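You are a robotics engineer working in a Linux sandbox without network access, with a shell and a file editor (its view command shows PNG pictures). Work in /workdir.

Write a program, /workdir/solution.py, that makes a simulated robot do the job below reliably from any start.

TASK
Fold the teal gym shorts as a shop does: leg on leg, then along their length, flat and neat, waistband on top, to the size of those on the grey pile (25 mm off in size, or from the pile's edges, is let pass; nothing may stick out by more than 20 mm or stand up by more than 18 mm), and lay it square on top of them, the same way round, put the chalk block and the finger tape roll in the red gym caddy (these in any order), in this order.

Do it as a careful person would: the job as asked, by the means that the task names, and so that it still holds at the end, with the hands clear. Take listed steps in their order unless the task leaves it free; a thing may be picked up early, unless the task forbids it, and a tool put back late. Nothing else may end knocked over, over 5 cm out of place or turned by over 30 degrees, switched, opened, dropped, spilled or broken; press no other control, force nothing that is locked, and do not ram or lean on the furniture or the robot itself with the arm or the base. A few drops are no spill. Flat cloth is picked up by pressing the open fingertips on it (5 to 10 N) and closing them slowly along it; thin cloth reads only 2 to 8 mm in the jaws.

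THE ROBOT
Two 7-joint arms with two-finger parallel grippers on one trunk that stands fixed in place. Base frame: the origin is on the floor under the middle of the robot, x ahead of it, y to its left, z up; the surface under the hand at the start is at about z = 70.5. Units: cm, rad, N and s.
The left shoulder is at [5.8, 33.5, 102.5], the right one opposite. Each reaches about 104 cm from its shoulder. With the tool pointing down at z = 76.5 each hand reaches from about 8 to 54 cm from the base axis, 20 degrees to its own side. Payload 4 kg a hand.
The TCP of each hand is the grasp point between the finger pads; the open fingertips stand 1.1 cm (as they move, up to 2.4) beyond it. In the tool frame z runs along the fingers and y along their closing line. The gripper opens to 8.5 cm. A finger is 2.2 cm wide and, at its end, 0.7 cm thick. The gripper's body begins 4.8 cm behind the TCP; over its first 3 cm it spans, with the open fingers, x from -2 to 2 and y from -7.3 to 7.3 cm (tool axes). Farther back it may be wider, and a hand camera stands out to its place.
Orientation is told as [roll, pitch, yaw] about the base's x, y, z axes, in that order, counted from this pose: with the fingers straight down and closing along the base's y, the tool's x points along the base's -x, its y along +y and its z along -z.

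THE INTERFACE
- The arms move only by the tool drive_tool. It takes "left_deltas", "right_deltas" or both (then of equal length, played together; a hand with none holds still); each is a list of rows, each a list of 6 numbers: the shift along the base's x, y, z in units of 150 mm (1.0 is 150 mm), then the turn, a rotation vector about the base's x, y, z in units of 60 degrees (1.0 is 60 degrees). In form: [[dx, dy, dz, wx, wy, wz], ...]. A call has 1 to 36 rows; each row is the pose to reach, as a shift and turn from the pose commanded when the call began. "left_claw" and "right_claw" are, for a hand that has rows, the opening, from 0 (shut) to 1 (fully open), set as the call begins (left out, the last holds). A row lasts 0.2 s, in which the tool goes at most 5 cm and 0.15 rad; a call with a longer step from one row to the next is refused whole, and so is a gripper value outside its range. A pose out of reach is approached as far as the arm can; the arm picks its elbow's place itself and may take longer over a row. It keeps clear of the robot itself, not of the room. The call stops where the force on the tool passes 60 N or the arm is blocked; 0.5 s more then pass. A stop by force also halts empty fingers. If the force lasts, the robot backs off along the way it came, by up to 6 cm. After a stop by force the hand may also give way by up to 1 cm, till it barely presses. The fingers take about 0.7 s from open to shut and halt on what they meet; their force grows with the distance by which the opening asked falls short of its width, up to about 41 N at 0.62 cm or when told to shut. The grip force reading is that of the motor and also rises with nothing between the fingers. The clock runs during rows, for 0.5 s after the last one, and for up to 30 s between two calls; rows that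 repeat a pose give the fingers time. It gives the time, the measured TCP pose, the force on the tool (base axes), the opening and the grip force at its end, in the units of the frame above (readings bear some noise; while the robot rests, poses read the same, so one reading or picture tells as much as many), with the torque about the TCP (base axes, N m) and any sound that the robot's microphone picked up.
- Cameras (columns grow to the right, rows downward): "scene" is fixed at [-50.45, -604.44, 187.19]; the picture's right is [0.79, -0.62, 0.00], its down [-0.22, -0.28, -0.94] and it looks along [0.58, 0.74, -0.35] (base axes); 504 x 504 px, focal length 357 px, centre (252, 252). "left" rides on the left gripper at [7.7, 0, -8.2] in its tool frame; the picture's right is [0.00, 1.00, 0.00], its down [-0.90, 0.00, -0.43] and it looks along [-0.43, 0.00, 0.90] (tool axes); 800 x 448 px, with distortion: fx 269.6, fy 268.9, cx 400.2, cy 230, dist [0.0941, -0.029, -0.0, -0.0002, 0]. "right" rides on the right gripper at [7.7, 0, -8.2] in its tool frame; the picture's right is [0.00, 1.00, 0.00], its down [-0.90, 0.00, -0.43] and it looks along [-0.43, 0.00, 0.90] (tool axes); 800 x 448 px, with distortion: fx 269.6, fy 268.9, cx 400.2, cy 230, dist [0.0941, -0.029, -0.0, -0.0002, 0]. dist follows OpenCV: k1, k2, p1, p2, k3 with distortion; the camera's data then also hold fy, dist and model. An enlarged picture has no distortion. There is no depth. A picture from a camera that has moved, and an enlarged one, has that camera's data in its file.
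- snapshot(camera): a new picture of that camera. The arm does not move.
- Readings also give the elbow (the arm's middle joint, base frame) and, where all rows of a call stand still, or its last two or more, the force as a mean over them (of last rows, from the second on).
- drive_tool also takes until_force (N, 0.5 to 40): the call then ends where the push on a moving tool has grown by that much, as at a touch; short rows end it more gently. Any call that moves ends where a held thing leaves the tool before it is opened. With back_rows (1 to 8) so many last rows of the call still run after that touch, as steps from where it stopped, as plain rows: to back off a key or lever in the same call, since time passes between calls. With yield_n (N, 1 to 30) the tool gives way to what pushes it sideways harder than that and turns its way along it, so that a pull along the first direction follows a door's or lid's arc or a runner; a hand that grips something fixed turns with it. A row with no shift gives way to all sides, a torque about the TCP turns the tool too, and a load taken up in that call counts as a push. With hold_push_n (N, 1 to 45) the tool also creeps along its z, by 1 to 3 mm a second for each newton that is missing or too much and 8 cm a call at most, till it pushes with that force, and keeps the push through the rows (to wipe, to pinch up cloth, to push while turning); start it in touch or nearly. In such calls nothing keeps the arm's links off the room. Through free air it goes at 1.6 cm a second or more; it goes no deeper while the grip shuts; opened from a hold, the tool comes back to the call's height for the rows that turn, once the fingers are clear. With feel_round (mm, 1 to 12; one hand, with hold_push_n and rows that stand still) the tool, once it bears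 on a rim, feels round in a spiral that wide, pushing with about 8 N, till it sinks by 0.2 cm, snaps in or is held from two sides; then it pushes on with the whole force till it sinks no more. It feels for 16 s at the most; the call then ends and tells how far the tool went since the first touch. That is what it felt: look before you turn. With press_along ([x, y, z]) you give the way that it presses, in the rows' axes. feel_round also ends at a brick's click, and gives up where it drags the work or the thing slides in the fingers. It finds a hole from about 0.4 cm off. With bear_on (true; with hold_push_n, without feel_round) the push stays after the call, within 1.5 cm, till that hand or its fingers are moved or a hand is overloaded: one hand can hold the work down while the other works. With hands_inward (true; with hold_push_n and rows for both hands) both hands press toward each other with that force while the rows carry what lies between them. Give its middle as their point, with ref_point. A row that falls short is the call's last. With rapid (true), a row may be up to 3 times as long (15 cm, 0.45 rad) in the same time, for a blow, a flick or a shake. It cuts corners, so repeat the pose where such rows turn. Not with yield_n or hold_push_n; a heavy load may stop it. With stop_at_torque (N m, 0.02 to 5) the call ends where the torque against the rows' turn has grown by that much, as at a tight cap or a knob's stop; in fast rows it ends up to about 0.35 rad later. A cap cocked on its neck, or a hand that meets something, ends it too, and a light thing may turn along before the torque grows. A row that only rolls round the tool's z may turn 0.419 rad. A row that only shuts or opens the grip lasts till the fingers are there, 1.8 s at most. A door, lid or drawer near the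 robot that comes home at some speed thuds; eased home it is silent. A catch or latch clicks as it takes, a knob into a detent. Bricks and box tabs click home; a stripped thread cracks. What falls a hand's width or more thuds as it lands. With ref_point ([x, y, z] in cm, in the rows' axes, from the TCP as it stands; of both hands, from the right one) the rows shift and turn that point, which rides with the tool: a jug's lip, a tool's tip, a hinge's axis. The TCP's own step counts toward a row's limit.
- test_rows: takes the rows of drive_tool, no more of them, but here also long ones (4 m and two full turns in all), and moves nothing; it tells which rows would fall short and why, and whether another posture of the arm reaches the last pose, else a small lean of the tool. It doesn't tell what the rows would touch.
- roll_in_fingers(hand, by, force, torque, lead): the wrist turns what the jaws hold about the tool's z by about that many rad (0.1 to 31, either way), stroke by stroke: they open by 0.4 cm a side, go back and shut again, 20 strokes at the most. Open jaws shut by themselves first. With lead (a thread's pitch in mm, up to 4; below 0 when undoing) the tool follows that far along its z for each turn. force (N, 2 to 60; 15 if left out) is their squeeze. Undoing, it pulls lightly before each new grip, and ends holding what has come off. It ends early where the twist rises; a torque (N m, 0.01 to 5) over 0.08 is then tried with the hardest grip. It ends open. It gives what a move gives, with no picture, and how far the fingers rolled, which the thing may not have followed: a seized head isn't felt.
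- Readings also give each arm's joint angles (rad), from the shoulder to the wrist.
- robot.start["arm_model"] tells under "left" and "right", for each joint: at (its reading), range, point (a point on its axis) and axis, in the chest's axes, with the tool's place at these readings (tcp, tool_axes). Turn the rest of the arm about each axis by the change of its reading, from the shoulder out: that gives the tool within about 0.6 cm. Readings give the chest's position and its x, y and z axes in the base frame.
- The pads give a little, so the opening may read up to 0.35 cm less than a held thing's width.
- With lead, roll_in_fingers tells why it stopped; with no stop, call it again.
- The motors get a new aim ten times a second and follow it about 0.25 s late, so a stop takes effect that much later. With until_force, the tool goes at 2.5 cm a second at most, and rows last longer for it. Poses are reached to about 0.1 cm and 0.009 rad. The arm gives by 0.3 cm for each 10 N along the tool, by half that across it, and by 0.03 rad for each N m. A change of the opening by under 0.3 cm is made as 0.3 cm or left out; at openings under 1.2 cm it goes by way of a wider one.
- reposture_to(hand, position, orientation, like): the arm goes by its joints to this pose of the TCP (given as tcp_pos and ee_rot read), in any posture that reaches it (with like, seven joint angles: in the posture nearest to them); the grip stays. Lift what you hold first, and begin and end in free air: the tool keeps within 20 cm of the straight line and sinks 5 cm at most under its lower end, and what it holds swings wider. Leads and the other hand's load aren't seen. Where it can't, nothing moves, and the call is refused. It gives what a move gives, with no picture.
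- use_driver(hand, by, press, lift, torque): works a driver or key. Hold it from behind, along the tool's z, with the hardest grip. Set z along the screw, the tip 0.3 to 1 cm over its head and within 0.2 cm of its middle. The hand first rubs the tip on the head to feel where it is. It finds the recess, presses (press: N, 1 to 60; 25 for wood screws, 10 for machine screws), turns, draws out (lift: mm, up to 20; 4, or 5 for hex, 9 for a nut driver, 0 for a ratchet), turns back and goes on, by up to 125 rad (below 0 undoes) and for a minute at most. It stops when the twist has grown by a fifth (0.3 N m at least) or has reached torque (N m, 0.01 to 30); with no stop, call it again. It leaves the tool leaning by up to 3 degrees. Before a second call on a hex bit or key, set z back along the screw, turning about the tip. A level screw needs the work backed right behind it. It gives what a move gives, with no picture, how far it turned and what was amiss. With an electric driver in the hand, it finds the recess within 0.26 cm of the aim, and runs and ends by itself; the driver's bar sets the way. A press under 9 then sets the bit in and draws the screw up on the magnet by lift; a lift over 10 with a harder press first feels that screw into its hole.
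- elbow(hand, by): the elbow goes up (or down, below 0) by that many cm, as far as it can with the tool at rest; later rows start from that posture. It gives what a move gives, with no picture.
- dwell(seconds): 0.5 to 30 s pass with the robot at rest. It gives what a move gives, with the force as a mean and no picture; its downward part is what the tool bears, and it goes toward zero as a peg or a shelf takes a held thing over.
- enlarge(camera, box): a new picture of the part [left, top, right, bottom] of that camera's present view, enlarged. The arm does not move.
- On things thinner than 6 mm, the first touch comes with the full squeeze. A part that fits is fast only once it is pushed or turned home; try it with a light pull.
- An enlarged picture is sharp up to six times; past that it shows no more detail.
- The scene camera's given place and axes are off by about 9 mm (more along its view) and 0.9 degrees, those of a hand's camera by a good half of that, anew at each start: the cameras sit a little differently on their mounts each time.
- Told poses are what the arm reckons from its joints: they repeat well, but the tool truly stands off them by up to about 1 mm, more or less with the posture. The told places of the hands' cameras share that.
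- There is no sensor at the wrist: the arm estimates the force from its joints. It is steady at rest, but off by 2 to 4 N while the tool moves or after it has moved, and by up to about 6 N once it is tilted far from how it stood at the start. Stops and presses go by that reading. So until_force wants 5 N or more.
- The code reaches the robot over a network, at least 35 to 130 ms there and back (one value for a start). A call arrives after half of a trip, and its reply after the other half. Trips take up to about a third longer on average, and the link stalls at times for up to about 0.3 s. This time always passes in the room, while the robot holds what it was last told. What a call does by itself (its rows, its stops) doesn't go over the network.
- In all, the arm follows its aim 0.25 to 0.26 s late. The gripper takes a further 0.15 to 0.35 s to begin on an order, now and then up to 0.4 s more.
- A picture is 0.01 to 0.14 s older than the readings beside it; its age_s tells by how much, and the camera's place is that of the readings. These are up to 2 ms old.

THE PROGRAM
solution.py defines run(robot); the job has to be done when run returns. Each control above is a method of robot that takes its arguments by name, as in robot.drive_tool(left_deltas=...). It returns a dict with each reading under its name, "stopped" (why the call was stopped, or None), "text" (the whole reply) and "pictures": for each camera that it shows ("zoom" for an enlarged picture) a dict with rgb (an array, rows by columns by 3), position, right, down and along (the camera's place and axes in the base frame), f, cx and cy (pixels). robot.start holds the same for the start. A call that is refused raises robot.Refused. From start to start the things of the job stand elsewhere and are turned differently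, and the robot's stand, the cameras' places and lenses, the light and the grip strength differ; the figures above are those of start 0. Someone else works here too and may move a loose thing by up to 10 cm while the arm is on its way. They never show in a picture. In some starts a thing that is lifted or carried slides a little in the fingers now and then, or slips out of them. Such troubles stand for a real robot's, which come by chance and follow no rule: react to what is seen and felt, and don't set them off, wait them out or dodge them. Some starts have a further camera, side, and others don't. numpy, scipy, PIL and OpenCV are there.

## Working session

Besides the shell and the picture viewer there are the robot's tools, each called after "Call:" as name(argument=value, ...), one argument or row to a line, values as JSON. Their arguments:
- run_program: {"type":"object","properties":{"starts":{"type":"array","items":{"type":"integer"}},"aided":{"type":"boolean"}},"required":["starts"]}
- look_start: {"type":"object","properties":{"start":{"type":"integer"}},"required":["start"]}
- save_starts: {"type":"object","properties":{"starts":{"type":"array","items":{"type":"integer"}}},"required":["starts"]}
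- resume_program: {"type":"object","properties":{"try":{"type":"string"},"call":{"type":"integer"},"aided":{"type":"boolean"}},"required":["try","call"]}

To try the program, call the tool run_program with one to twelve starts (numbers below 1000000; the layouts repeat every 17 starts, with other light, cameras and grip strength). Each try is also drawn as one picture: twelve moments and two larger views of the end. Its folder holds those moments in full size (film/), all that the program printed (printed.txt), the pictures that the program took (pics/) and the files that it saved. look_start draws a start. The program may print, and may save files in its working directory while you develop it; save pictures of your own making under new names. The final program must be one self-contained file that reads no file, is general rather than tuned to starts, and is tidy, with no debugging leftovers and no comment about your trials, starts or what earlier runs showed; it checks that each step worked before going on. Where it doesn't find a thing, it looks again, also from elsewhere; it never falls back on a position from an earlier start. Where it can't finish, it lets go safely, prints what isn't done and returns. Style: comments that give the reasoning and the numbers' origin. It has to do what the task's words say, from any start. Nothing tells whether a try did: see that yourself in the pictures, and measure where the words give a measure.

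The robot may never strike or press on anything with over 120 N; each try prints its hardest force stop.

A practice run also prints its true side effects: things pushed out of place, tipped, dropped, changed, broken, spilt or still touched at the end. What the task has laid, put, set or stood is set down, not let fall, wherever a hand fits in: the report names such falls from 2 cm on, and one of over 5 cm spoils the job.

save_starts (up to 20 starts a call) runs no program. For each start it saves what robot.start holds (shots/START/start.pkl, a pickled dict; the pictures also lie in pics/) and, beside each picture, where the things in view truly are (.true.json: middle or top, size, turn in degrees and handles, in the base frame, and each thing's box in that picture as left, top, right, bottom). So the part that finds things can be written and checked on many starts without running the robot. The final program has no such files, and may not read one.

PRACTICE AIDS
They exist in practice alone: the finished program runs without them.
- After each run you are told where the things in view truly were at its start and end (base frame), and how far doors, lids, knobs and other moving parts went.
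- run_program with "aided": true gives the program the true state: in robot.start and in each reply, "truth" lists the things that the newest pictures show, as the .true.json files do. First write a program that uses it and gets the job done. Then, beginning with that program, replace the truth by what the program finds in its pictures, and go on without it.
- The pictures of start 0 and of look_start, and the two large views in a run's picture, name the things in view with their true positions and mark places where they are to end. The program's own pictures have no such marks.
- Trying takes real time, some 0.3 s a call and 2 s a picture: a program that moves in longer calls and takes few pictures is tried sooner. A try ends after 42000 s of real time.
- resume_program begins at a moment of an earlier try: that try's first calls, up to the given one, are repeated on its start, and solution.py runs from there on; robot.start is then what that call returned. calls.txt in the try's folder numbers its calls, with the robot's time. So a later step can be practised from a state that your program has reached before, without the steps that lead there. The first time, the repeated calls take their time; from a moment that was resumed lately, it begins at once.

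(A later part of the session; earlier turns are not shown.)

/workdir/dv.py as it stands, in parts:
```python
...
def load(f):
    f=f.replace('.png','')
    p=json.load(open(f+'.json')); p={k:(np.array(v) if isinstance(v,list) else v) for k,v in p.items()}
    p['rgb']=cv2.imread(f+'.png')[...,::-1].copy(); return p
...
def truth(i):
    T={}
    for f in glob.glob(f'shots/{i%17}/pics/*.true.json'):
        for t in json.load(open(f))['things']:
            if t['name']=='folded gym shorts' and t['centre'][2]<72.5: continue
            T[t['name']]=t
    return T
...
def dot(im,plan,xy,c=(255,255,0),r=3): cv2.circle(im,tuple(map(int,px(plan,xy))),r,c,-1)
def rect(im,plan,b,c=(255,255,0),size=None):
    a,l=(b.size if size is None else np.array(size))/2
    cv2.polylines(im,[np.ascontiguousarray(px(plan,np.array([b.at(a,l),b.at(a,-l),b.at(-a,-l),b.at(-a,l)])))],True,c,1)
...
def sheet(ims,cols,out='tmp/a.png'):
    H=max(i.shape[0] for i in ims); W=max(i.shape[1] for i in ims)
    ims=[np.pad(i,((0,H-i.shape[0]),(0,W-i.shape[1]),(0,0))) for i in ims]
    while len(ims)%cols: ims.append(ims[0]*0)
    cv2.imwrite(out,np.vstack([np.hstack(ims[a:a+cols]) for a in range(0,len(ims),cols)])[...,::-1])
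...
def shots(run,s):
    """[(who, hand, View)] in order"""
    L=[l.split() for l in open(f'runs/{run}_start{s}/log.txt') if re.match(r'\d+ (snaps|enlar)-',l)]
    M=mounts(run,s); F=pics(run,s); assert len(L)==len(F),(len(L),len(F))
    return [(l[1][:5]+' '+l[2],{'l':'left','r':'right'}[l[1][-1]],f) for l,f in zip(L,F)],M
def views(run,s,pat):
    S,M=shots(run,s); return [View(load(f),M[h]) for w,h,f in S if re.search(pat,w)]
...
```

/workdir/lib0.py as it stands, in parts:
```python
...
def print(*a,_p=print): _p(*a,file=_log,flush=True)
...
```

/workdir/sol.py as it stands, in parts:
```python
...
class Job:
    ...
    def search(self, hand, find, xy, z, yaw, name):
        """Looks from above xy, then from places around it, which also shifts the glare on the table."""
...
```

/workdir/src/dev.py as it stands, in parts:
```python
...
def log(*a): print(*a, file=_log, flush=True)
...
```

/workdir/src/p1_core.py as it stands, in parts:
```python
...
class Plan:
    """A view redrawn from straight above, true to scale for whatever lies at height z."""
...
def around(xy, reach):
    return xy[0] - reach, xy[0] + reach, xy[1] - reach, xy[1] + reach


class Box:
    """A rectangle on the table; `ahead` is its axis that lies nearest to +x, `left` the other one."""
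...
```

View /workdir/tmp/a.png

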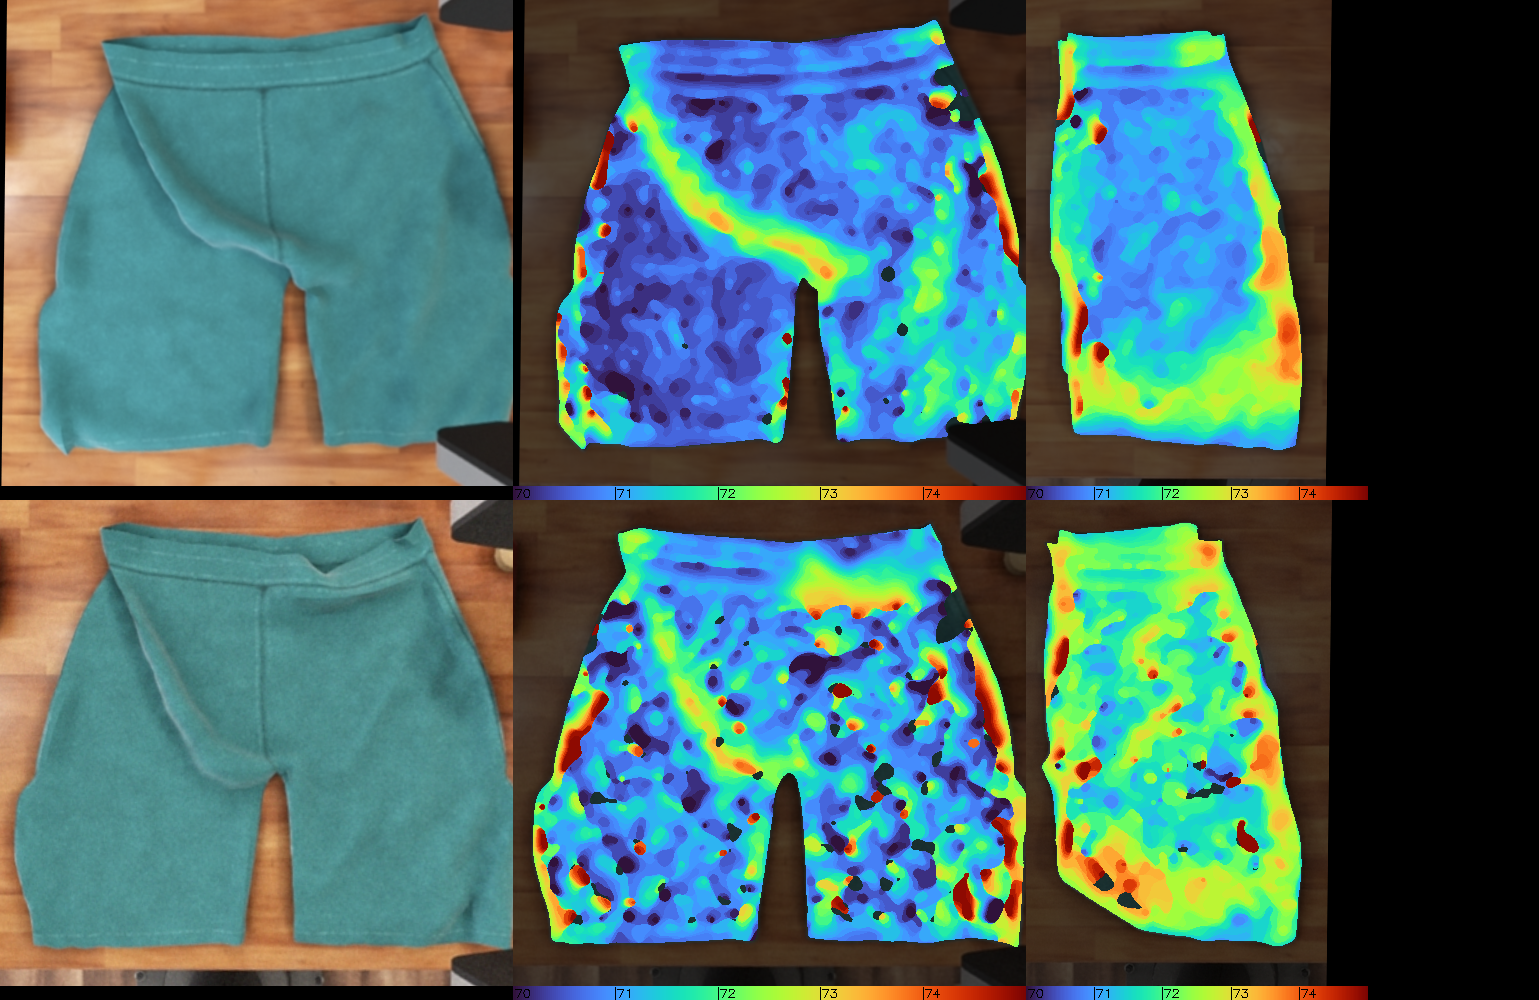

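```bash
cd /workdir && for r in 013 014; do for s in 0 1 2 3 4 7 10 11; do grep -h "^== view_pile\|^PACKET\|^HALVED" runs/${r}_start$s/log.txt | cut -c1-260; done; done; python3 - <<'E'
from dv import *
T=truth(0); print(T['folded gym shorts']); print(T['teal gym shorts'])
E
```

```text
HALVED Box([46.15 -8.47] [47.26 27.29] -1.0) [69.68  4.35] 1095.82 75.1
== view_pile [[39.9,25.5,74.3],[42.7,24.3,74.7],[45.1,36.8,74.2],[50.1,31.2,76.7]] [51.9,49.7,75.7] 0.29 78.8 [[27.4,50.3,75.7],[25.4,23.7,76.6],[49.9,27.7,76.0],[51.9,50.3,74.9]]
PACKET [0.65 1.64] [27.71 28.88] [27.61 29.89] 78.8
HALVED Box([51.07 -7.16] [46.4 28.5] -1.4) [74.34  6.  ] 1088.58 74.4
== view_pile [[43.1,25.3,74.2],[44.5,24.6,75.5],[53.8,35.7,74.2],[52.4,34.4,76.4]] [53.3,51.0,77.4] 0.3 78.2 [[28.8,52.5,76.8],[27.2,25.4,74.8],[53.5,32.1,76.1],[53.9,51.7,75.7]]
PACKET [-0.6   1.14] [28.25 29.71] [27.26 30.08] 78.2
HALVED Box([53.2   7.08] [46.86 29.72] -2.3) [76.95 20.56] 1129.04 74.1
== view_pile [[40.3,36.8,74.2],[42.9,36.5,75.5],[53.9,49.6,73.6],[50.4,47.6,76.7]] [50.9,65.4,75.3] 0.31 78.7 [[51.2,66.0,73.6],[26.4,61.1,75.3],[25.7,35.5,75.1],[51.6,45.1,76.2]]
PACKET [1.28 2.02] [28.32 31.64] [27.46 30.1 ] 78.7
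HALVED Box([54.63 -0.96] [46.81 29.09] -1.1) [78.06 12.73] 1071.48 74.0
== view_pile [[51.9,34.7,74.3],[51.9,32.0,75.5],[62.2,44.0,74.1],[59.2,41.1,77.0]] [59.2,59.0,77.2] 0.3 78.0 [[59.4,60.1,76.5],[35.6,59.8,76.0],[34.2,31.5,76.3],[52.0,31.7,76.9]]
PACKET [-0.06  1.44] [28.62 29.13] [27.4 30.4] 78.0
HALVED [48.49 28.12] 1119 74.2
== view_pile [[51.4,19.5,74.2],[53.6,19.0,75.5],[63.8,29.5,74.9],[60.9,27.8,75.8]] [63.3,45.4,76.4] 0.3 78.4 [[63.6,46.0,74.7],[38.4,45.6,76.8],[35.5,19.1,76.9],[61.9,25.4,76.0]]
PACKET [-0.31  0.44] [28.38 28.62] 78.4
HALVED [47.6  28.25] 1111 75.2
== view_pile [[42.9,24.4,74.4],[44.9,22.5,74.3],[55.2,35.2,76.1],[52.8,34.9,76.6]] [55.4,51.4,75.3] 0.3 78.8 [[30.8,51.6,75.9],[28.5,24.4,76.1],[45.0,21.2,74.6],[55.4,51.4,75.3]]
PACKET [-0.04 -0.28] [28.86 30.91] 78.8
HALVED [47.31 28.81] 1139 74.4
== view_pile [[40.4,36.6,74.2],[42.4,36.5,75.5],[52.2,47.4,74.0],[49.5,45.1,76.0]] [51.0,62.3,76.7] 0.31 79.4 [[51.2,63.5,75.3],[27.3,62.7,77.1],[24.4,35.4,76.6],[51.0,43.0,75.4]]
PACKET [0.24 0.75] [28.52 30.04] 79.4
HALVED [47.08 28.94] 1112 74.2
== view_pile [[50.9,37.6,74.6],[53.2,36.8,75.2],[62.9,46.8,73.6],[60.9,45.5,75.8]] [61.4,62.9,76.6] 0.29 79.6 [[61.5,63.6,75.8],[37.7,61.2,78.7],[35.7,34.1,75.9],[62.1,43.2,76.5]]
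PACKET [-0.12  1.31] [28.   29.63] 79.6
HALVED [48.99 26.95] 1101 74.2
== view_pile [[44.9,24.4,74.2],[48.3,24.1,75.1],[54.5,32.7,75.2],[53.5,33.0,76.1]] [55.5,49.8,75.4] 0.28 79.1 [[30.8,49.6,77.5],[28.4,24.7,78.3],[48.3,23.2,76.0],[55.5,49.8,75.4]]
PACKET [-0.06  1.06] [28.62 28.37] 79.1
HALVED [48.72 28.06] 1106 74.2
== view_pile [[51.6,19.0,74.3],[55.4,23.0,74.3],[60.7,29.0,75.4],[59.1,29.4,76.9]] [60.7,45.8,75.9] 0.29 79.4 [[60.7,45.8,75.9],[36.1,43.1,78.0],[34.6,17.6,76.2],[51.9,16.2,74.8]]
PACKET [-0.12  0.34] [28.5  29.75] 79.4
{'name': 'folded gym shorts', 'centre': [49.6, 31.5, 73.3], 'size': [31.7, 27.8, 1.6], 'yaw': -88.0, 'tilt': 0, 'foot_top_z': [72.5, 74.1], 'box': [8, 90, 310, 297]}
{'name': 'teal gym shorts', 'centre': [55.5, -17.3, 74.0], 'corners': [[60.4, -5.2, 70.7], [47.6, -5.4, 70.9], [51.5, -28.8, 70.6], [64.5, -24.2, 74.8]], 'top_z': 82.7, 'own_corners': [[60.4, -18.4, 70.6], [59.9, -6.6, 70.6], [48.8, -5.4, 71.0], [46.5, -20.2, 70.7]], 'lies_open': 0.18, 'neck': [53.4, -9.6, 70.6]}
```

```bash
cd /workdir && cat > t11.py <<'E'
from dv import *
ims=[]
for s in (0,10):
    C=truth(s)['folded gym shorts']['centre']; area=around(C,19)
    v=views('014',s,'snaps search.*<fold_onto')[-1]
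    P=Plan(v,74.1,area,18); im=np.clip(P.rgb.astype(float)*1.4,0,255).astype(np.uint8)
    b=Box([[0,0],[1,1]],np.radians(truth(s)['folded gym shorts']['yaw']+90)); b.centre=np.array(C[:2]); rect(im,P,b,size=[27.8,31.7]); ims.append(im)
    V=views('014',s,'enlar dev_stereo:.*<dev_main'); P=Plan(V[0],76,area,18); im=P.rgb.copy(); rect(im,P,b,size=[27.8,31.7]); ims.append(im)
sheet(ims,2)
E
python3 t11.py
```

```text
(no output)
```

View /workdir/tmp/a.png

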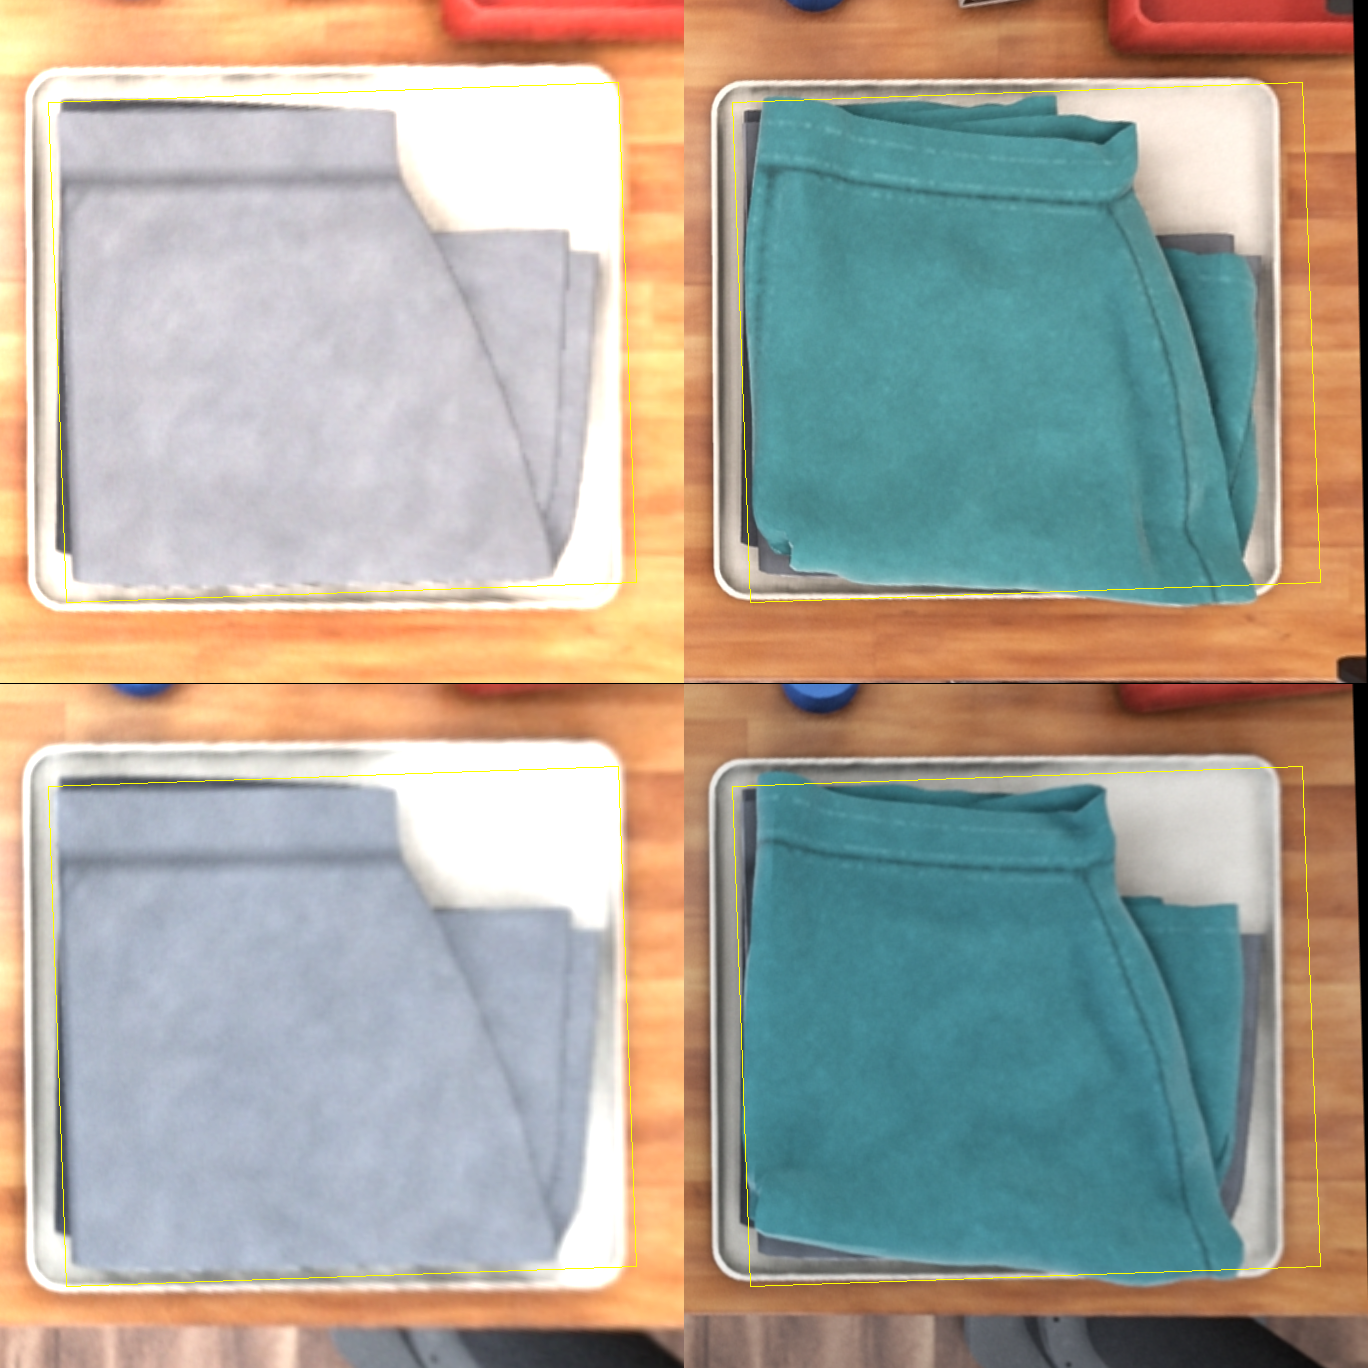

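```bash
cd /workdir && python3 - <<'E'
from dv import *
for i in (0,3,9,11,14):
    for f in sorted(glob.glob(f'shots/{i}/pics/*.true.json')):
        J=json.load(open(f))
        for t in J['things']:
            if t['name'] in('folded gym shorts','linen tray'): print(i,f[-16:],t)
    if i==0: print({k:v for k,v in J.items() if k!='things'})
E
ls start0/pics; cat start0/pics/000_left.json | head -c 1500
```

```text
0 0_left.true.json {'name': 'folded gym shorts', 'centre': [49.6, 31.5, 73.3], 'size': [31.7, 27.8, 1.6], 'yaw': -88.0, 'tilt': 0, 'foot_top_z': [72.5, 74.1], 'box': [8, 90, 310, 297]}
0 0_left.true.json {'name': 'folded gym shorts', 'centre': [48.8, 31.3, 71.7], 'size': [31.7, 27.8, 1.6], 'yaw': -91.0, 'tilt': 0, 'foot_top_z': [70.6, 72.7], 'box': [271, 107, 319, 292]}
0 0_left.true.json {'name': 'linen tray', 'centre': [49.9, 32.1, 71.1], 'size': [35.0, 32.0, 1.2], 'yaw': -90.0, 'tilt': 0, 'foot_top_z': [70.5, 71.7], 'box': [-15, 73, 332, 304]}
0 _right.true.json {'name': 'folded gym shorts', 'centre': [49.6, 31.5, 73.3], 'size': [31.7, 27.8, 1.6], 'yaw': -88.0, 'tilt': 0, 'foot_top_z': [72.5, 74.1], 'box': [703, 39, 823, 259]}
0 _right.true.json {'name': 'folded gym shorts', 'centre': [48.8, 31.3, 71.7], 'size': [31.7, 27.8, 1.6], 'yaw': -91.0, 'tilt': 0, 'foot_top_z': [70.6, 72.7], 'box': [695, 42, 813, 255]}
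0 _right.true.json {'name': 'linen tray', 'centre': [49.9, 32.1, 71.1], 'size': [35.0, 32.0, 1.2], 'yaw': -90.0, 'tilt': 0, 'foot_top_z': [70.5, 71.7], 'box': [650, 19, 823, 270]}
0 _scene.true.json {'name': 'folded gym shorts', 'centre': [49.6, 31.5, 73.3], 'size': [31.7, 27.8, 1.6], 'yaw': -88.0, 'tilt': 0, 'foot_top_z': [72.5, 74.1], 'box': [43, 197, 63, 203]}
0 _scene.true.json {'name': 'folded gym shorts', 'centre': [48.8, 31.3, 71.7], 'size': [31.7, 27.8, 1.6], 'yaw': -91.0, 'tilt': 0, 'foot_top_z': [70.6, 72.7]}
0 _scene.true.json {'name': 'linen tray', 'centre': [49.9, 32.1, 71.1], 'size': [35.0, 32.0, 1.2], 'yaw': -90.0, 'tilt': 0, 'foot_top_z': [70.5, 71.7]}
{'time_s': 0.0}
3 0_left.true.json {'name': 'folded gym shorts', 'centre': [37.8, 47.5, 73.3], 'size': [31.7, 27.8, 1.6], 'yaw': -90.0, 'tilt': 0, 'foot_top_z': [72.5, 74.1], 'box': [361, -8, 697, 177]}
3 0_left.true.json {'name': 'folded gym shorts', 'centre': [37.0, 47.4, 71.7], 'size': [31.7, 27.8, 1.6], 'yaw': -93.0, 'tilt': 0, 'foot_top_z': [70.6, 72.7], 'box': [417, 104, 617, 183]}
3 0_left.true.json {'name': 'linen tray', 'centre': [38.2, 48.0, 71.1], 'size': [35.0, 32.0, 1.2], 'yaw': -92.0, 'tilt': 0, 'foot_top_z': [70.5, 71.7], 'box': [342, -8, 707, 196]}
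3 _right.true.json {'name': 'folded gym shorts', 'centre': [37.8, 47.5, 73.3], 'size': [31.7, 27.8, 1.6], 'yaw': -90.0, 'tilt': 0, 'foot_top_z': [72.5, 74.1], 'box': [637, 48, 823, 260]}
3 _right.true.json {'name': 'folded gym shorts', 'centre': [37.0, 47.4, 71.7], 'size': [31.7, 27.8, 1.6], 'yaw': -93.0, 'tilt': 0, 'foot_top_z': [70.6, 72.7], 'box': [632, 55, 808, 261]}
3 _right.true.json {'name': 'linen tray', 'centre': [38.2, 48.0, 71.1], 'size': [35.0, 32.0, 1.2], 'yaw': -92.0, 'tilt': 0, 'foot_top_z': [70.5, 71.7], 'box': [594, 29, 823, 270]}
3 _scene.true.json {'name': 'folded gym shorts', 'centre': [37.8, 47.5, 73.3], 'size': [31.7, 27.8, 1.6], 'yaw': -90.0, 'tilt': 0, 'foot_top_z': [72.5, 74.1], 'box': [60, 177, 74, 181]}
3 _scene.true.json {'name': 'folded gym shorts', 'centre': [37.0, 47.4, 71.7], 'size': [31.7, 27.8, 1.6], 'yaw': -93.0, 'tilt': 0, 'foot_top_z': [70.6, 72.7]}
3 _scene.true.json {'name': 'linen tray', 'centre': [38.2, 48.0, 71.1], 'size': [35.0, 32.0, 1.2], 'yaw': -92.0, 'tilt': 0, 'foot_top_z': [70.5, 71.7]}
9 0_left.true.json {'name': 'folded gym shorts', 'centre': [42.7, 33.2, 73.3], 'size': [31.7, 27.8, 1.6], 'yaw': -96.0, 'tilt': 0, 'foot_top_z': [72.5, 74.1], 'box': [331, -8, 649, 240]}
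9 0_left.true.json {'name': 'folded gym shorts', 'centre': [42.0, 33.9, 71.7], 'size': [31.7, 27.8, 1.6], 'yaw': -98.0, 'tilt': 0, 'foot_top_z': [70.6, 72.7], 'box': [414, 21, 642, 242]}
9 0_left.true.json {'name': 'linen tray', 'centre': [43.1, 33.7, 71.1], 'size': [35.0, 32.0, 1.2], 'yaw': -97.0, 'tilt': 0, 'foot_top_z': [70.5, 71.7], 'box': [318, -8, 664, 253]}
9 _right.true.json {'name': 'folded gym shorts', 'centre': [42.7, 33.2, 73.3], 'size': [31.7, 27.8, 1.6], 'yaw': -96.0, 'tilt': 0, 'foot_top_z': [72.5, 74.1], 'box': [684, -8, 823, 204]}
9 _right.true.json {'name': 'folded gym shorts', 'centre': [42.0, 33.9, 71.7], 'size': [31.7, 27.8, 1.6], 'yaw': -98.0, 'tilt': 0, 'foot_top_z': [70.6, 72.7], 'box': [675, -8, 823, 210]}
9 _right.true.json {'name': 'linen tray', 'centre': [43.1, 33.7, 71.1], 'size': [35.0, 32.0, 1.2], 'yaw': -97.0, 'tilt': 0, 'foot_top_z': [70.5, 71.7], 'box': [616, -8, 823, 223]}
9 _scene.true.json {'name': 'folded gym shorts', 'centre': [42.7, 33.2, 73.3], 'size': [31.7, 27.8, 1.6], 'yaw': -96.0, 'tilt': 0, 'foot_top_z': [72.5, 74.1], 'box': [58, 188, 76, 192]}
9 _scene.true.json {'name': 'folded gym shorts', 'centre': [42.0, 33.9, 71.7], 'size': [31.7, 27.8, 1.6], 'yaw': -98.0, 'tilt': 0, 'foot_top_z': [70.6, 72.7]}
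9 _scene.true.json {'name': 'linen tray', 'centre': [43.1, 33.7, 71.1], 'size': [35.0, 32.0, 1.2], 'yaw': -97.0, 'tilt': 0, 'foot_top_z': [70.5, 71.7]}
9 0_side.true.json {'name': 'folded gym shorts', 'centre': [42.7, 33.2, 73.3], 'size': [31.7, 27.8, 1.6], 'yaw': -96.0, 'tilt': 0, 'foot_top_z': [72.5, 74.1], 'box': [67, 106, 91, 114]}
9 0_side.true.json {'name': 'folded gym shorts', 'centre': [42.0, 33.9, 71.7], 'size': [31.7, 27.8, 1.6], 'yaw': -98.0, 'tilt': 0, 'foot_top_z': [70.6, 72.7], 'box': [67, 110, 88, 114]}
9 0_side.true.json {'name': 'linen tray', 'centre': [43.1, 33.7, 71.1], 'size': [35.0, 32.0, 1.2], 'yaw': -97.0, 'tilt': 0, 'foot_top_z': [70.5, 71.7], 'box': [65, 107, 93, 116]}
11 0_left.true.json {'name': 'folded gym shorts', 'centre': [47.8, 30.1, 73.3], 'size': [31.7, 27.8, 1.6], 'yaw': -85.0, 'tilt': 0, 'foot_top_z': [72.5, 74.1], 'box': [-23, 87, 279, 303]}
11 0_left.true.json {'name': 'folded gym shorts', 'centre': [47.0, 30.2, 71.7], 'size': [31.7, 27.8, 1.6], 'yaw': -88.0, 'tilt': 0, 'foot_top_z': [70.6, 72.7], 'box': [212, 100, 287, 282]}
11 0_left.true.json {'name': 'linen tray', 'centre': [48.1, 30.7, 71.1], 'size': [35.0, 32.0, 1.2], 'yaw': -87.0, 'tilt': 0, 'foot_top_z': [70.5, 71.7], 'box': [-23, 66, 304, 313]}
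11 _right.true.json {'name': 'folded gym shorts', 'centre': [47.8, 30.1, 73.3], 'size': [31.7, 27.8, 1.6], 'yaw': -85.0, 'tilt': 0, 'foot_top_z': [72.5, 74.1], 'box': [699, 50, 823, 255]}
11 _right.true.json {'name': 'folded gym shorts', 'centre': [47.0, 30.2, 71.7], 'size': [31.7, 27.8, 1.6], 'yaw': -88.0, 'tilt': 0, 'foot_top_z': [70.6, 72.7], 'box': [692, 53, 800, 252]}
11 _right.true.json {'name': 'linen tray', 'centre': [48.1, 30.7, 71.1], 'size': [35.0, 32.0, 1.2], 'yaw': -87.0, 'tilt': 0, 'foot_top_z': [70.5, 71.7], 'box': [652, 31, 823, 268]}
11 _scene.true.json {'name': 'folded gym shorts', 'centre': [47.8, 30.1, 73.3], 'size': [31.7, 27.8, 1.6], 'yaw': -85.0, 'tilt': 0, 'foot_top_z': [72.5, 74.1]}
11 _scene.true.json {'name': 'folded gym shorts', 'centre': [47.0, 30.2, 71.7], 'size': [31.7, 27.8, 1.6], 'yaw': -88.0, 'tilt': 0, 'foot_top_z': [70.6, 72.7]}
11 _scene.true.json {'name': 'linen tray', 'centre': [48.1, 30.7, 71.1], 'size': [35.0, 32.0, 1.2], 'yaw': -87.0, 'tilt': 0, 'foot_top_z': [70.5, 71.7]}
11 0_side.true.json {'name': 'folded gym shorts', 'centre': [47.8, 30.1, 73.3], 'size': [31.7, 27.8, 1.6], 'yaw': -85.0, 'tilt': 0, 'foot_top_z': [72.5, 74.1], 'box': [77, 126, 92, 131]}
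11 0_side.true.json {'name': 'folded gym shorts', 'centre': [47.0, 30.2, 71.7], 'size': [31.7, 27.8, 1.6], 'yaw': -88.0, 'tilt': 0, 'foot_top_z': [70.6, 72.7]}
11 0_side.true.json {'name': 'linen tray', 'centre': [48.1, 30.7, 71.1], 'size': [35.0, 32.0, 1.2], 'yaw': -87.0, 'tilt': 0, 'foot_top_z': [70.5, 71.7]}
14 0_left.true.json {'name': 'folded gym shorts', 'centre': [47.5, 36.2, 73.3], 'size': [31.7, 27.8, 1.6], 'yaw': -96.0, 'tilt': 0, 'foot_top_z': [72.5, 74.1], 'box': [66, 76, 325, 292]}
14 0_left.true.json {'name': 'folded gym shorts', 'centre': [46.8, 36.9, 71.7], 'size': [31.7, 27.8, 1.6], 'yaw': -98.0, 'tilt': 0, 'foot_top_z': [70.6, 72.7], 'box': [316, 121, 330, 289]}
14 0_left.true.json {'name': 'linen tray', 'centre': [48.0, 36.7, 71.1], 'size': [35.0, 32.0, 1.2], 'yaw': -97.0, 'tilt': 0, 'foot_top_z': [70.5, 71.7], 'box': [39, 52, 345, 301]}
14 _right.true.json {'name': 'folded gym shorts', 'centre': [47.5, 36.2, 73.3], 'size': [31.7, 27.8, 1.6], 'yaw': -96.0, 'tilt': 0, 'foot_top_z': [72.5, 74.1], 'box': [740, 53, 823, 252]}
14 _right.true.json {'name': 'folded gym shorts', 'centre': [46.8, 36.9, 71.7], 'size': [31.7, 27.8, 1.6], 'yaw': -98.0, 'tilt': 0, 'foot_top_z': [70.6, 72.7], 'box': [730, 40, 823, 254]}
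14 _right.true.json {'name': 'linen tray', 'centre': [48.0, 36.7, 71.1], 'size': [35.0, 32.0, 1.2], 'yaw': -97.0, 'tilt': 0, 'foot_top_z': [70.5, 71.7], 'box': [667, -8, 823, 267]}
14 _scene.true.json {'name': 'folded gym shorts', 'centre': [47.5, 36.2, 73.3], 'size': [31.7, 27.8, 1.6], 'yaw': -96.0, 'tilt': 0, 'foot_top_z': [72.5, 74.1], 'box': [49, 175, 69, 181]}
14 _scene.true.json {'name': 'folded gym shorts', 'centre': [46.8, 36.9, 71.7], 'size': [31.7, 27.8, 1.6], 'yaw': -98.0, 'tilt': 0, 'foot_top_z': [70.6, 72.7]}
14 _scene.true.json {'name': 'linen tray', 'centre': [48.0, 36.7, 71.1], 'size': [35.0, 32.0, 1.2], 'yaw': -97.0, 'tilt': 0, 'foot_top_z': [70.5, 71.7]}
14 0_side.true.json {'name': 'folded gym shorts', 'centre': [47.5, 36.2, 73.3], 'size': [31.7, 27.8, 1.6], 'yaw': -96.0, 'tilt': 0, 'foot_top_z': [72.5, 74.1], 'box': [75, 134, 94, 137]}
14 0_side.true.json {'name': 'folded gym shorts', 'centre': [46.8, 36.9, 71.7], 'size': [31.7, 27.8, 1.6], 'yaw': -98.0, 'tilt': 0, 'foot_top_z': [70.6, 72.7]}
14 0_side.true.json {'name': 'linen tray', 'centre': [48.0, 36.7, 71.1], 'size': [35.0, 32.0, 1.2], 'yaw': -97.0, 'tilt': 0, 'foot_top_z': [70.5, 71.7], 'box': [73, 135, 92, 139]}
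000_left.json
000_left.png
000_right.json
000_right.png
000_scene.json
000_scene.png
{"position": [36.09, 61.56, 106.21], "right": [0.0011, 1.0, 0.0014], "down": [0.9029, -0.0016, 0.4299], "along": [0.4299, 0.0008, -0.9029], "f": 269.6, "cx": 400.2, "cy": 230.0, "fy": 268.9, "dist": [0.0941, -0.029, -0.0, -0.0002, 0], "model": "radial", "age_s": 0.021}
```

View /workdir/start0/pics/000_left.png

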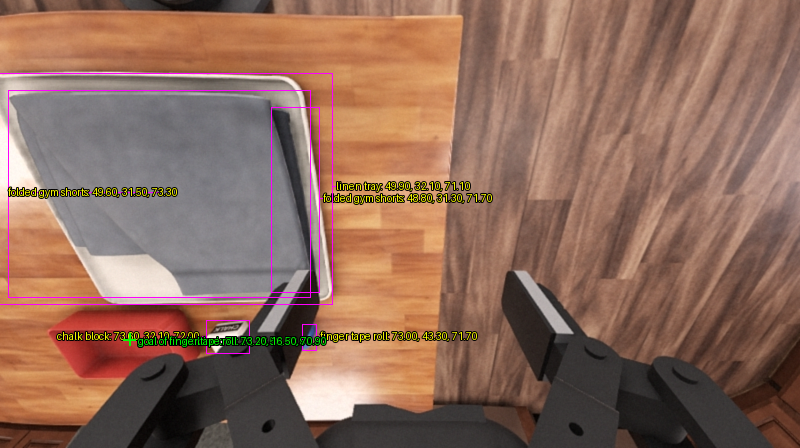

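```bash
cd /workdir && grep -h "REL shut\|^VAR" runs/013_start{1,2,3,4}/log.txt; cat > t12.py <<'E'
from dv import *
import ast
ims=[]
for s in (1,2,3,4):
    S,M=shots('013',s); Lf=[x for x in S if x[1]=='left' and x[0].startswith('snaps dev_main')]
    for x in Lf[1:3]: ims.append(load(x[2])['rgb'][100:448,200:600])
    V=views('013',s,'enlar dev_stereo:.*<dev_measure')
    L=[l.split() for l in open(f'runs/013_start{s}/log.txt') if l.startswith('== view_lane')]
    own=np.array(ast.literal_eval(L[0][2])); c=own[2:].mean(0); area=(c[0]-50,c[0]+4,c[1]-30,c[1]+30)
    P=Plan(V[0],71.5,area,6.5); im=P.rgb.copy()
    for p in own: dot(im,P,p,(255,0,0),2)
    ims.append(im)
    own=np.array(ast.literal_eval(L[1][2])); c=own[2:].mean(0); area=(c[0]-50,c[0]+4,c[1]-18,c[1]+20)
    ims.append(Plan(V[2],72,area,6.5).rgb)
sheet(ims,4)
E
python3 t12.py
```

```text
VAR 1 -0.35 0.3 -0.61 6
REL shut [ 0.51  1.11 -0.72] 0.15
VAR 2 -0.7 0.3 -0.61 8.5
REL shut [ 1.    0.52 -0.73] 0.2
VAR 3 0 1.0 -0.61 6
REL shut [ 0.7   1.82 -1.08] 0.29
VAR 4 -0.35 1.0 -0.61 8.5
REL shut [ 1.55  1.79 -0.88] 0.18
```

View /workdir/tmp/a.png

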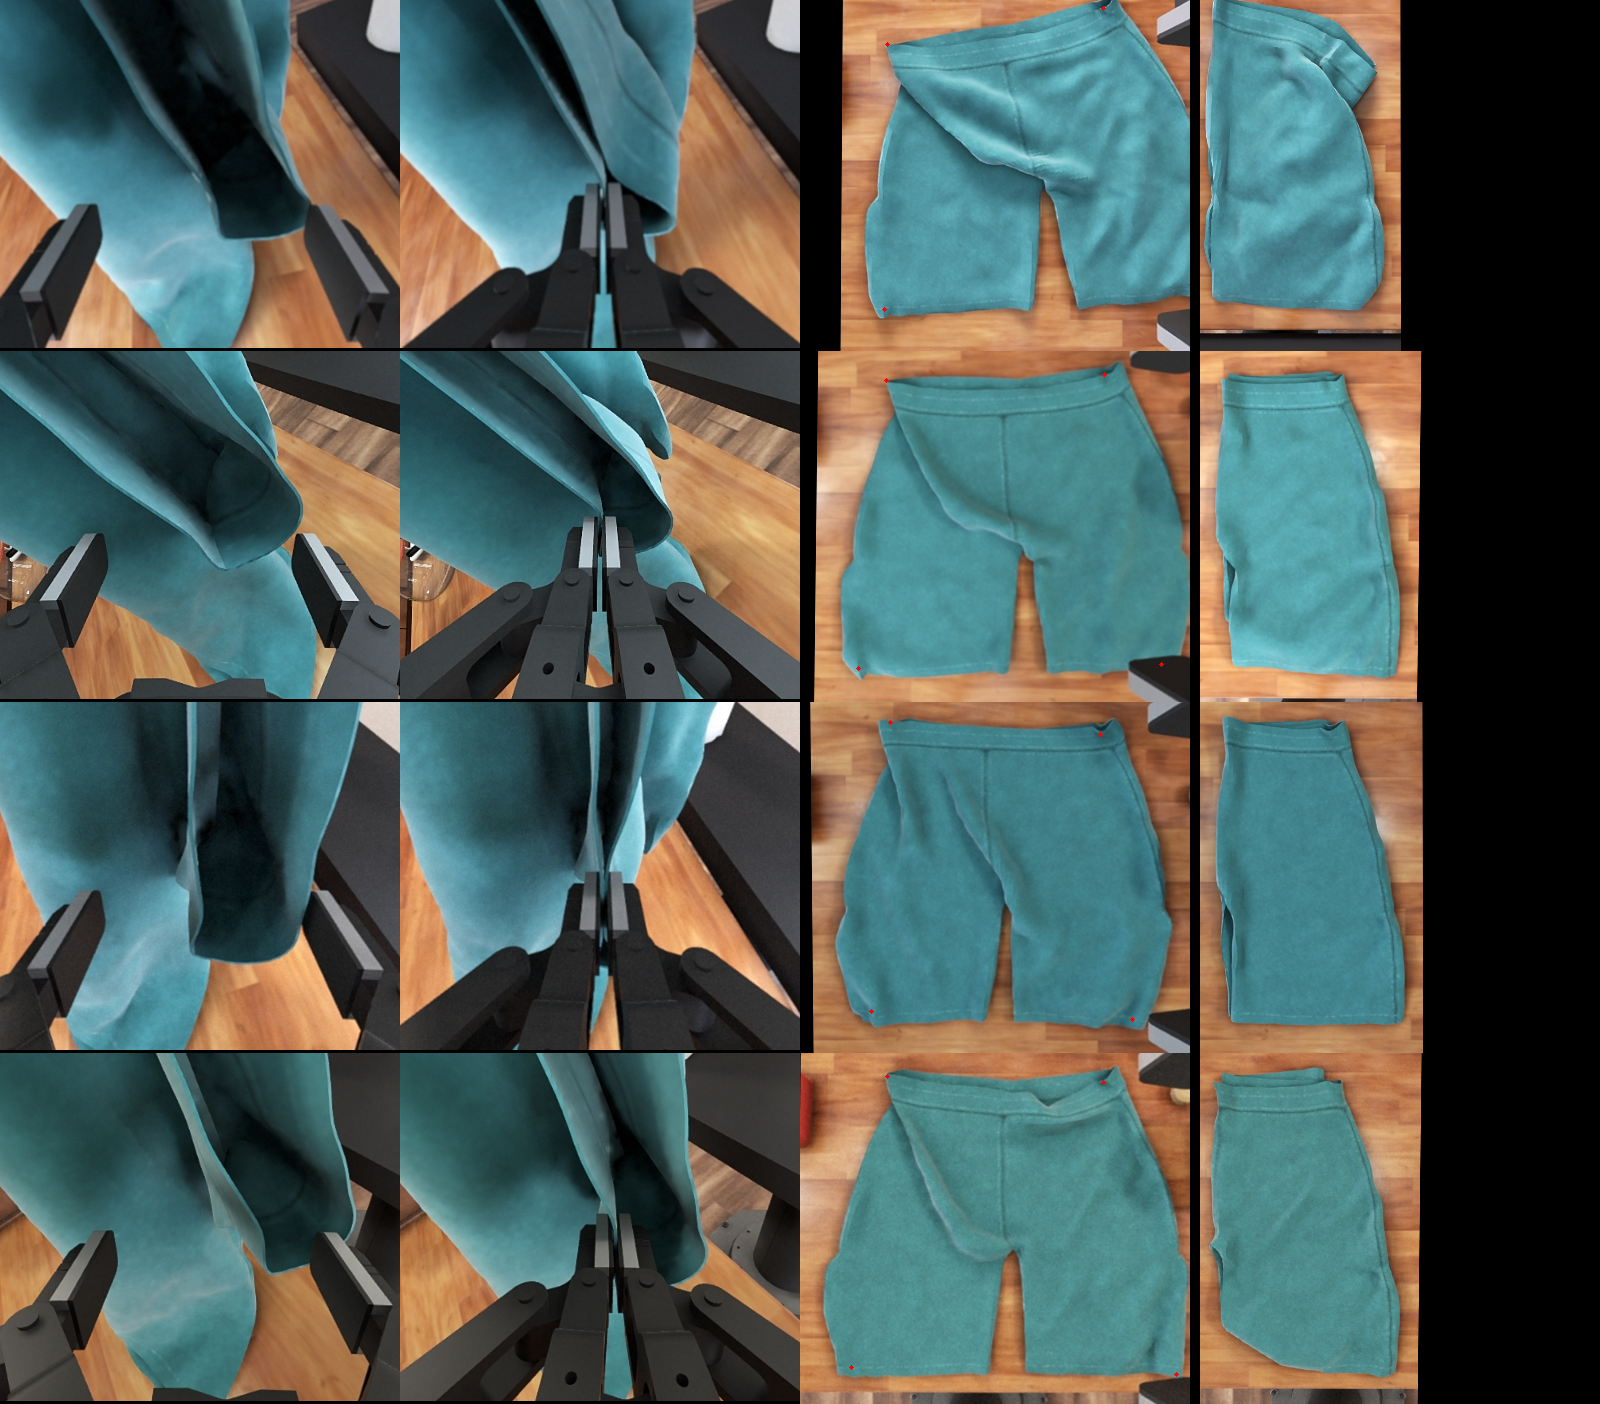

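```bash
cd /workdir && sed -n '/^FLAT/,$p' runs/014_start3/log.txt | grep -v "snaps\|enlar\|File\|\^\|~" | cut -c1-300 | head -50; echo; grep -A3 "pick:" runs/014_start1/log.txt | grep "pick:\|closing" | cut -c1-220
```

```text
FLAT 79.5
81 drive dev_stereo:1023<dev_main:1056 t=148 L[ 40. 51.5 110. ] w8.53 g0 F[ 1 -1 -1] q[-0.8 0.2 -0.3 1.5 0.1 1.5 -1.1]
84 drive dev_stereo:1023<dev_main:1056 t=150 L[ 50.1 51.4 108. ] w8.53 g0 F[0 0 0] q[-0.6 0.4 -0.4 1.2 0.2 1.5 -1.3]
87 drive dev_stereo:1023<dev_main:1056 t=151 L[ 44.9 59.5 110. ] w8.53 g0 F[2 0 0] q[-0.8 0.4 -0.3 1.2 0.1 1.5 -1.1]
90 drive stow:903<dev_main:1061 t=157 L[ 59.1 50.6 104. ] w8.53 g0 F[1 0 0] q[-0.7 0.8 -1. 1. 0.6 1.6 1.5] R[ 51.2 12.9 106. ] w8.53 g0 F[0 0 0] q[ 0.6 0.8 -0.7 0.7 0.5 1.6 2. ]
  >> find_caddy Box([62.9 36.9] [11.8 18.4] 0.0)
  >> find_chalk Box([64.69 52.01] [4.92 5.02] -31.0)
  >> find_tape Box([61.59 62.81] [4.8 5.7] 0.0)
94 drive search:582<stow:911 t=159 L[64.6 59.7 90. ] w8.53 g0 F[ 2 -1 -1] q[-0.7 1.1 -0.9 0.8 0.7 1.5 1.7]
  >> find_chalk Box([64.79 51.96] [5.09 5.08] -31.4)
  >> closing_line (np.float64(0.9451450068148749), np.float64(-0.5485499318512512), 5.0)
96 drive pick:864<stow:918 t=161 L[64.9 51.9 79.9] w7.63 g0 F[ 2 0 -1] q[-0.7 1.2 -0.9 1.1 0.9 1.3 2. ]
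  >> find_chalk Box([64.58 51.89] [5.01 5.01] -31.8)
98 drive pick:868<stow:918 t=165 L[64.8 52. 73.4] w7.63 g0 F[1 0 0] q[-0.7 1.2 -0.9 1.1 0.9 1.2 1.9]
99 drive pick:869<stow:918 t=167 L[64.8 52. 73.4] w4.99 g45 F[1 0 0] q[-0.7 1.2 -0.9 1.1 0.9 1.2 1.9]
100 drive pick:872<stow:918 t=168 L[64.8 52. 79.9] w4.99 g44 F[ 1 -1 -1] q[-0.7 1.2 -0.9 1.1 0.9 1.3 1.9]
  >> find_caddy Box([63.1 36.7] [12.2 18.6] 0.0)
102 drive put:887<stow:919 t=170 L[63.1 32.9 79.7] w4.99 g45 F[2 1 0] q[-0.4 1. -0.8 1.3 0.8 1.1 1. ]
  >> find_caddy Box([62.7 36.3] [11.6 17.8] 0.0)
104 drive put:887<stow:919 t=171 L[62.7 32.3 79.8] w4.99 g45 F[1 0 0] q[-0.4 1. -0.8 1.3 0.8 1.1 1. ]
  >> find_caddy Box([ 86.87 -51.82] [13.58 17.68] 21.0)
106 drive put:887<stow:919 t=177 L[70.3 6.1 79.9] w4.99 g45 F[ 1 0 -2] q[ 0.2 1.5 -1.8 0.6 1.7 1.7 0.7] !! left hand out of reach, approached as far as the arm can: row 12 (row 12: the arm would meet the other arm; short by 2.3 cm and 0.017 rad)
107 drive release_thing:931<stow:924 t=181 L[70.4 6.1 73.4] w4.99 g44 F[1 0 0] q[ 0.1 1.6 -1.8 0.6 1.7 1.6 0.7] STOP stopped in row 14 (left hand): the force on the tool changed by as muc
108 drive release_thing:932<stow:924 t=183 L[70.4 6. 73.4] w5.97 g0 F[1 0 0] q[ 0.1 1.6 -1.8 0.6 1.7 1.6 0.7]
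109 drive release_thing:933<stow:924 t=185 L[70.3 6. 81.4] w5.97 g0 F[1 0 0] q[ 0.2 1.5 -2. 0.6 1.9 1.8 0.7]
110 drive stow:903<dev_main:1061 t=187 L[70.9 4. 82.4] w8.53 g0 F[1 0 0] q[ 0.3 1.6 -2.4 0.5 2.4 1.9 0.8] R[ 51.9 9.9 106. ] w8.53 g0 F[-1 -1 0] q[ 0.5 0.8 -0.7 0.8 0.5 1.5 2. ] !! right hand out of reach, approached as far as the arm can: row 1 (row 1: the arm would meet the other arm; short by 1.2
Traceback (most recent call last):
<run_path>.Failed: an arm was stopped on its way (out of reach)

real 4654

56 drive pick:864<stow:918 t=67 L[61.2 36.5 79.8] w7.62 g0 F[ 0 -1 0] q[-0.1 0.8 -0.1 1.4 0.1 0.9 1.8]
57 snaps-l pick:865<stow:918
58 drive pick:868<stow:918 t=70 L[61.2 36.5 73.3] w7.62 g0 F[ 0 -2 4] q[-0.1 0.9 -0.1 1.5 0.1 0.8 1.8]
59 drive pick:869<stow:918 t=72 L[61.2 36.5 73.4] w5.00 g44 F[ 0 -2 4] q[-0.1 0.9 -0.1 1.5 0.1 0.8 1.8]
60 drive pick:872<stow:918 t=74 L[61.2 36.5 79.9] w5.00 g44 F[ 0 -3 -1] q[-0.1 0.8 -0.1 1.4 0.1 0.9 1.8]
81 drive pick:864<stow:918 t=94 L[60.8 46. 79.8] w7.44 g0 F[ 0 -1 1] q[-0.2 0.8 0. 1.4 -0. 0.9 1.8]
82 snaps-l pick:865<stow:918
83 drive pick:868<stow:918 t=98 L[60.8 46.1 73.3] w7.44 g0 F[ 1 -1 2] q[-0.2 1. 0. 1.4 -0. 0.8 1.8]
84 drive pick:869<stow:918 t=99 L[60.8 46. 73.3] w0.00 g36 F[ 1 -1 2] q[-0.2 1. 0. 1.4 -0. 0.8 1.8]
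92 drive pick:864<stow:918 t=107 L[68.6 47.1 79.9] w7.51 g0 F[2 0 0] q[-0.2 1. 0. 1. -0. 1.1 1.8]
93 snaps-l pick:865<stow:918
94 drive pick:868<stow:918 t=111 L[68.5 47.2 73.4] w7.51 g0 F[ 2 -2 2] q[-0.2 1.1 0. 1. -0. 1. 1.8]
95 drive pick:869<stow:918 t=113 L[68.5 47.2 73.4] w4.96 g44 F[ 2 -2 2] q[-0.2 1.1 0. 1. -0. 1. 1.8]
96 drive pick:872<stow:918 t=114 L[68.5 47.1 79.8] w4.96 g44 F[ 3 -1 -2] q[-0.2 1. 0. 1. -0. 1.1 1.8]
```

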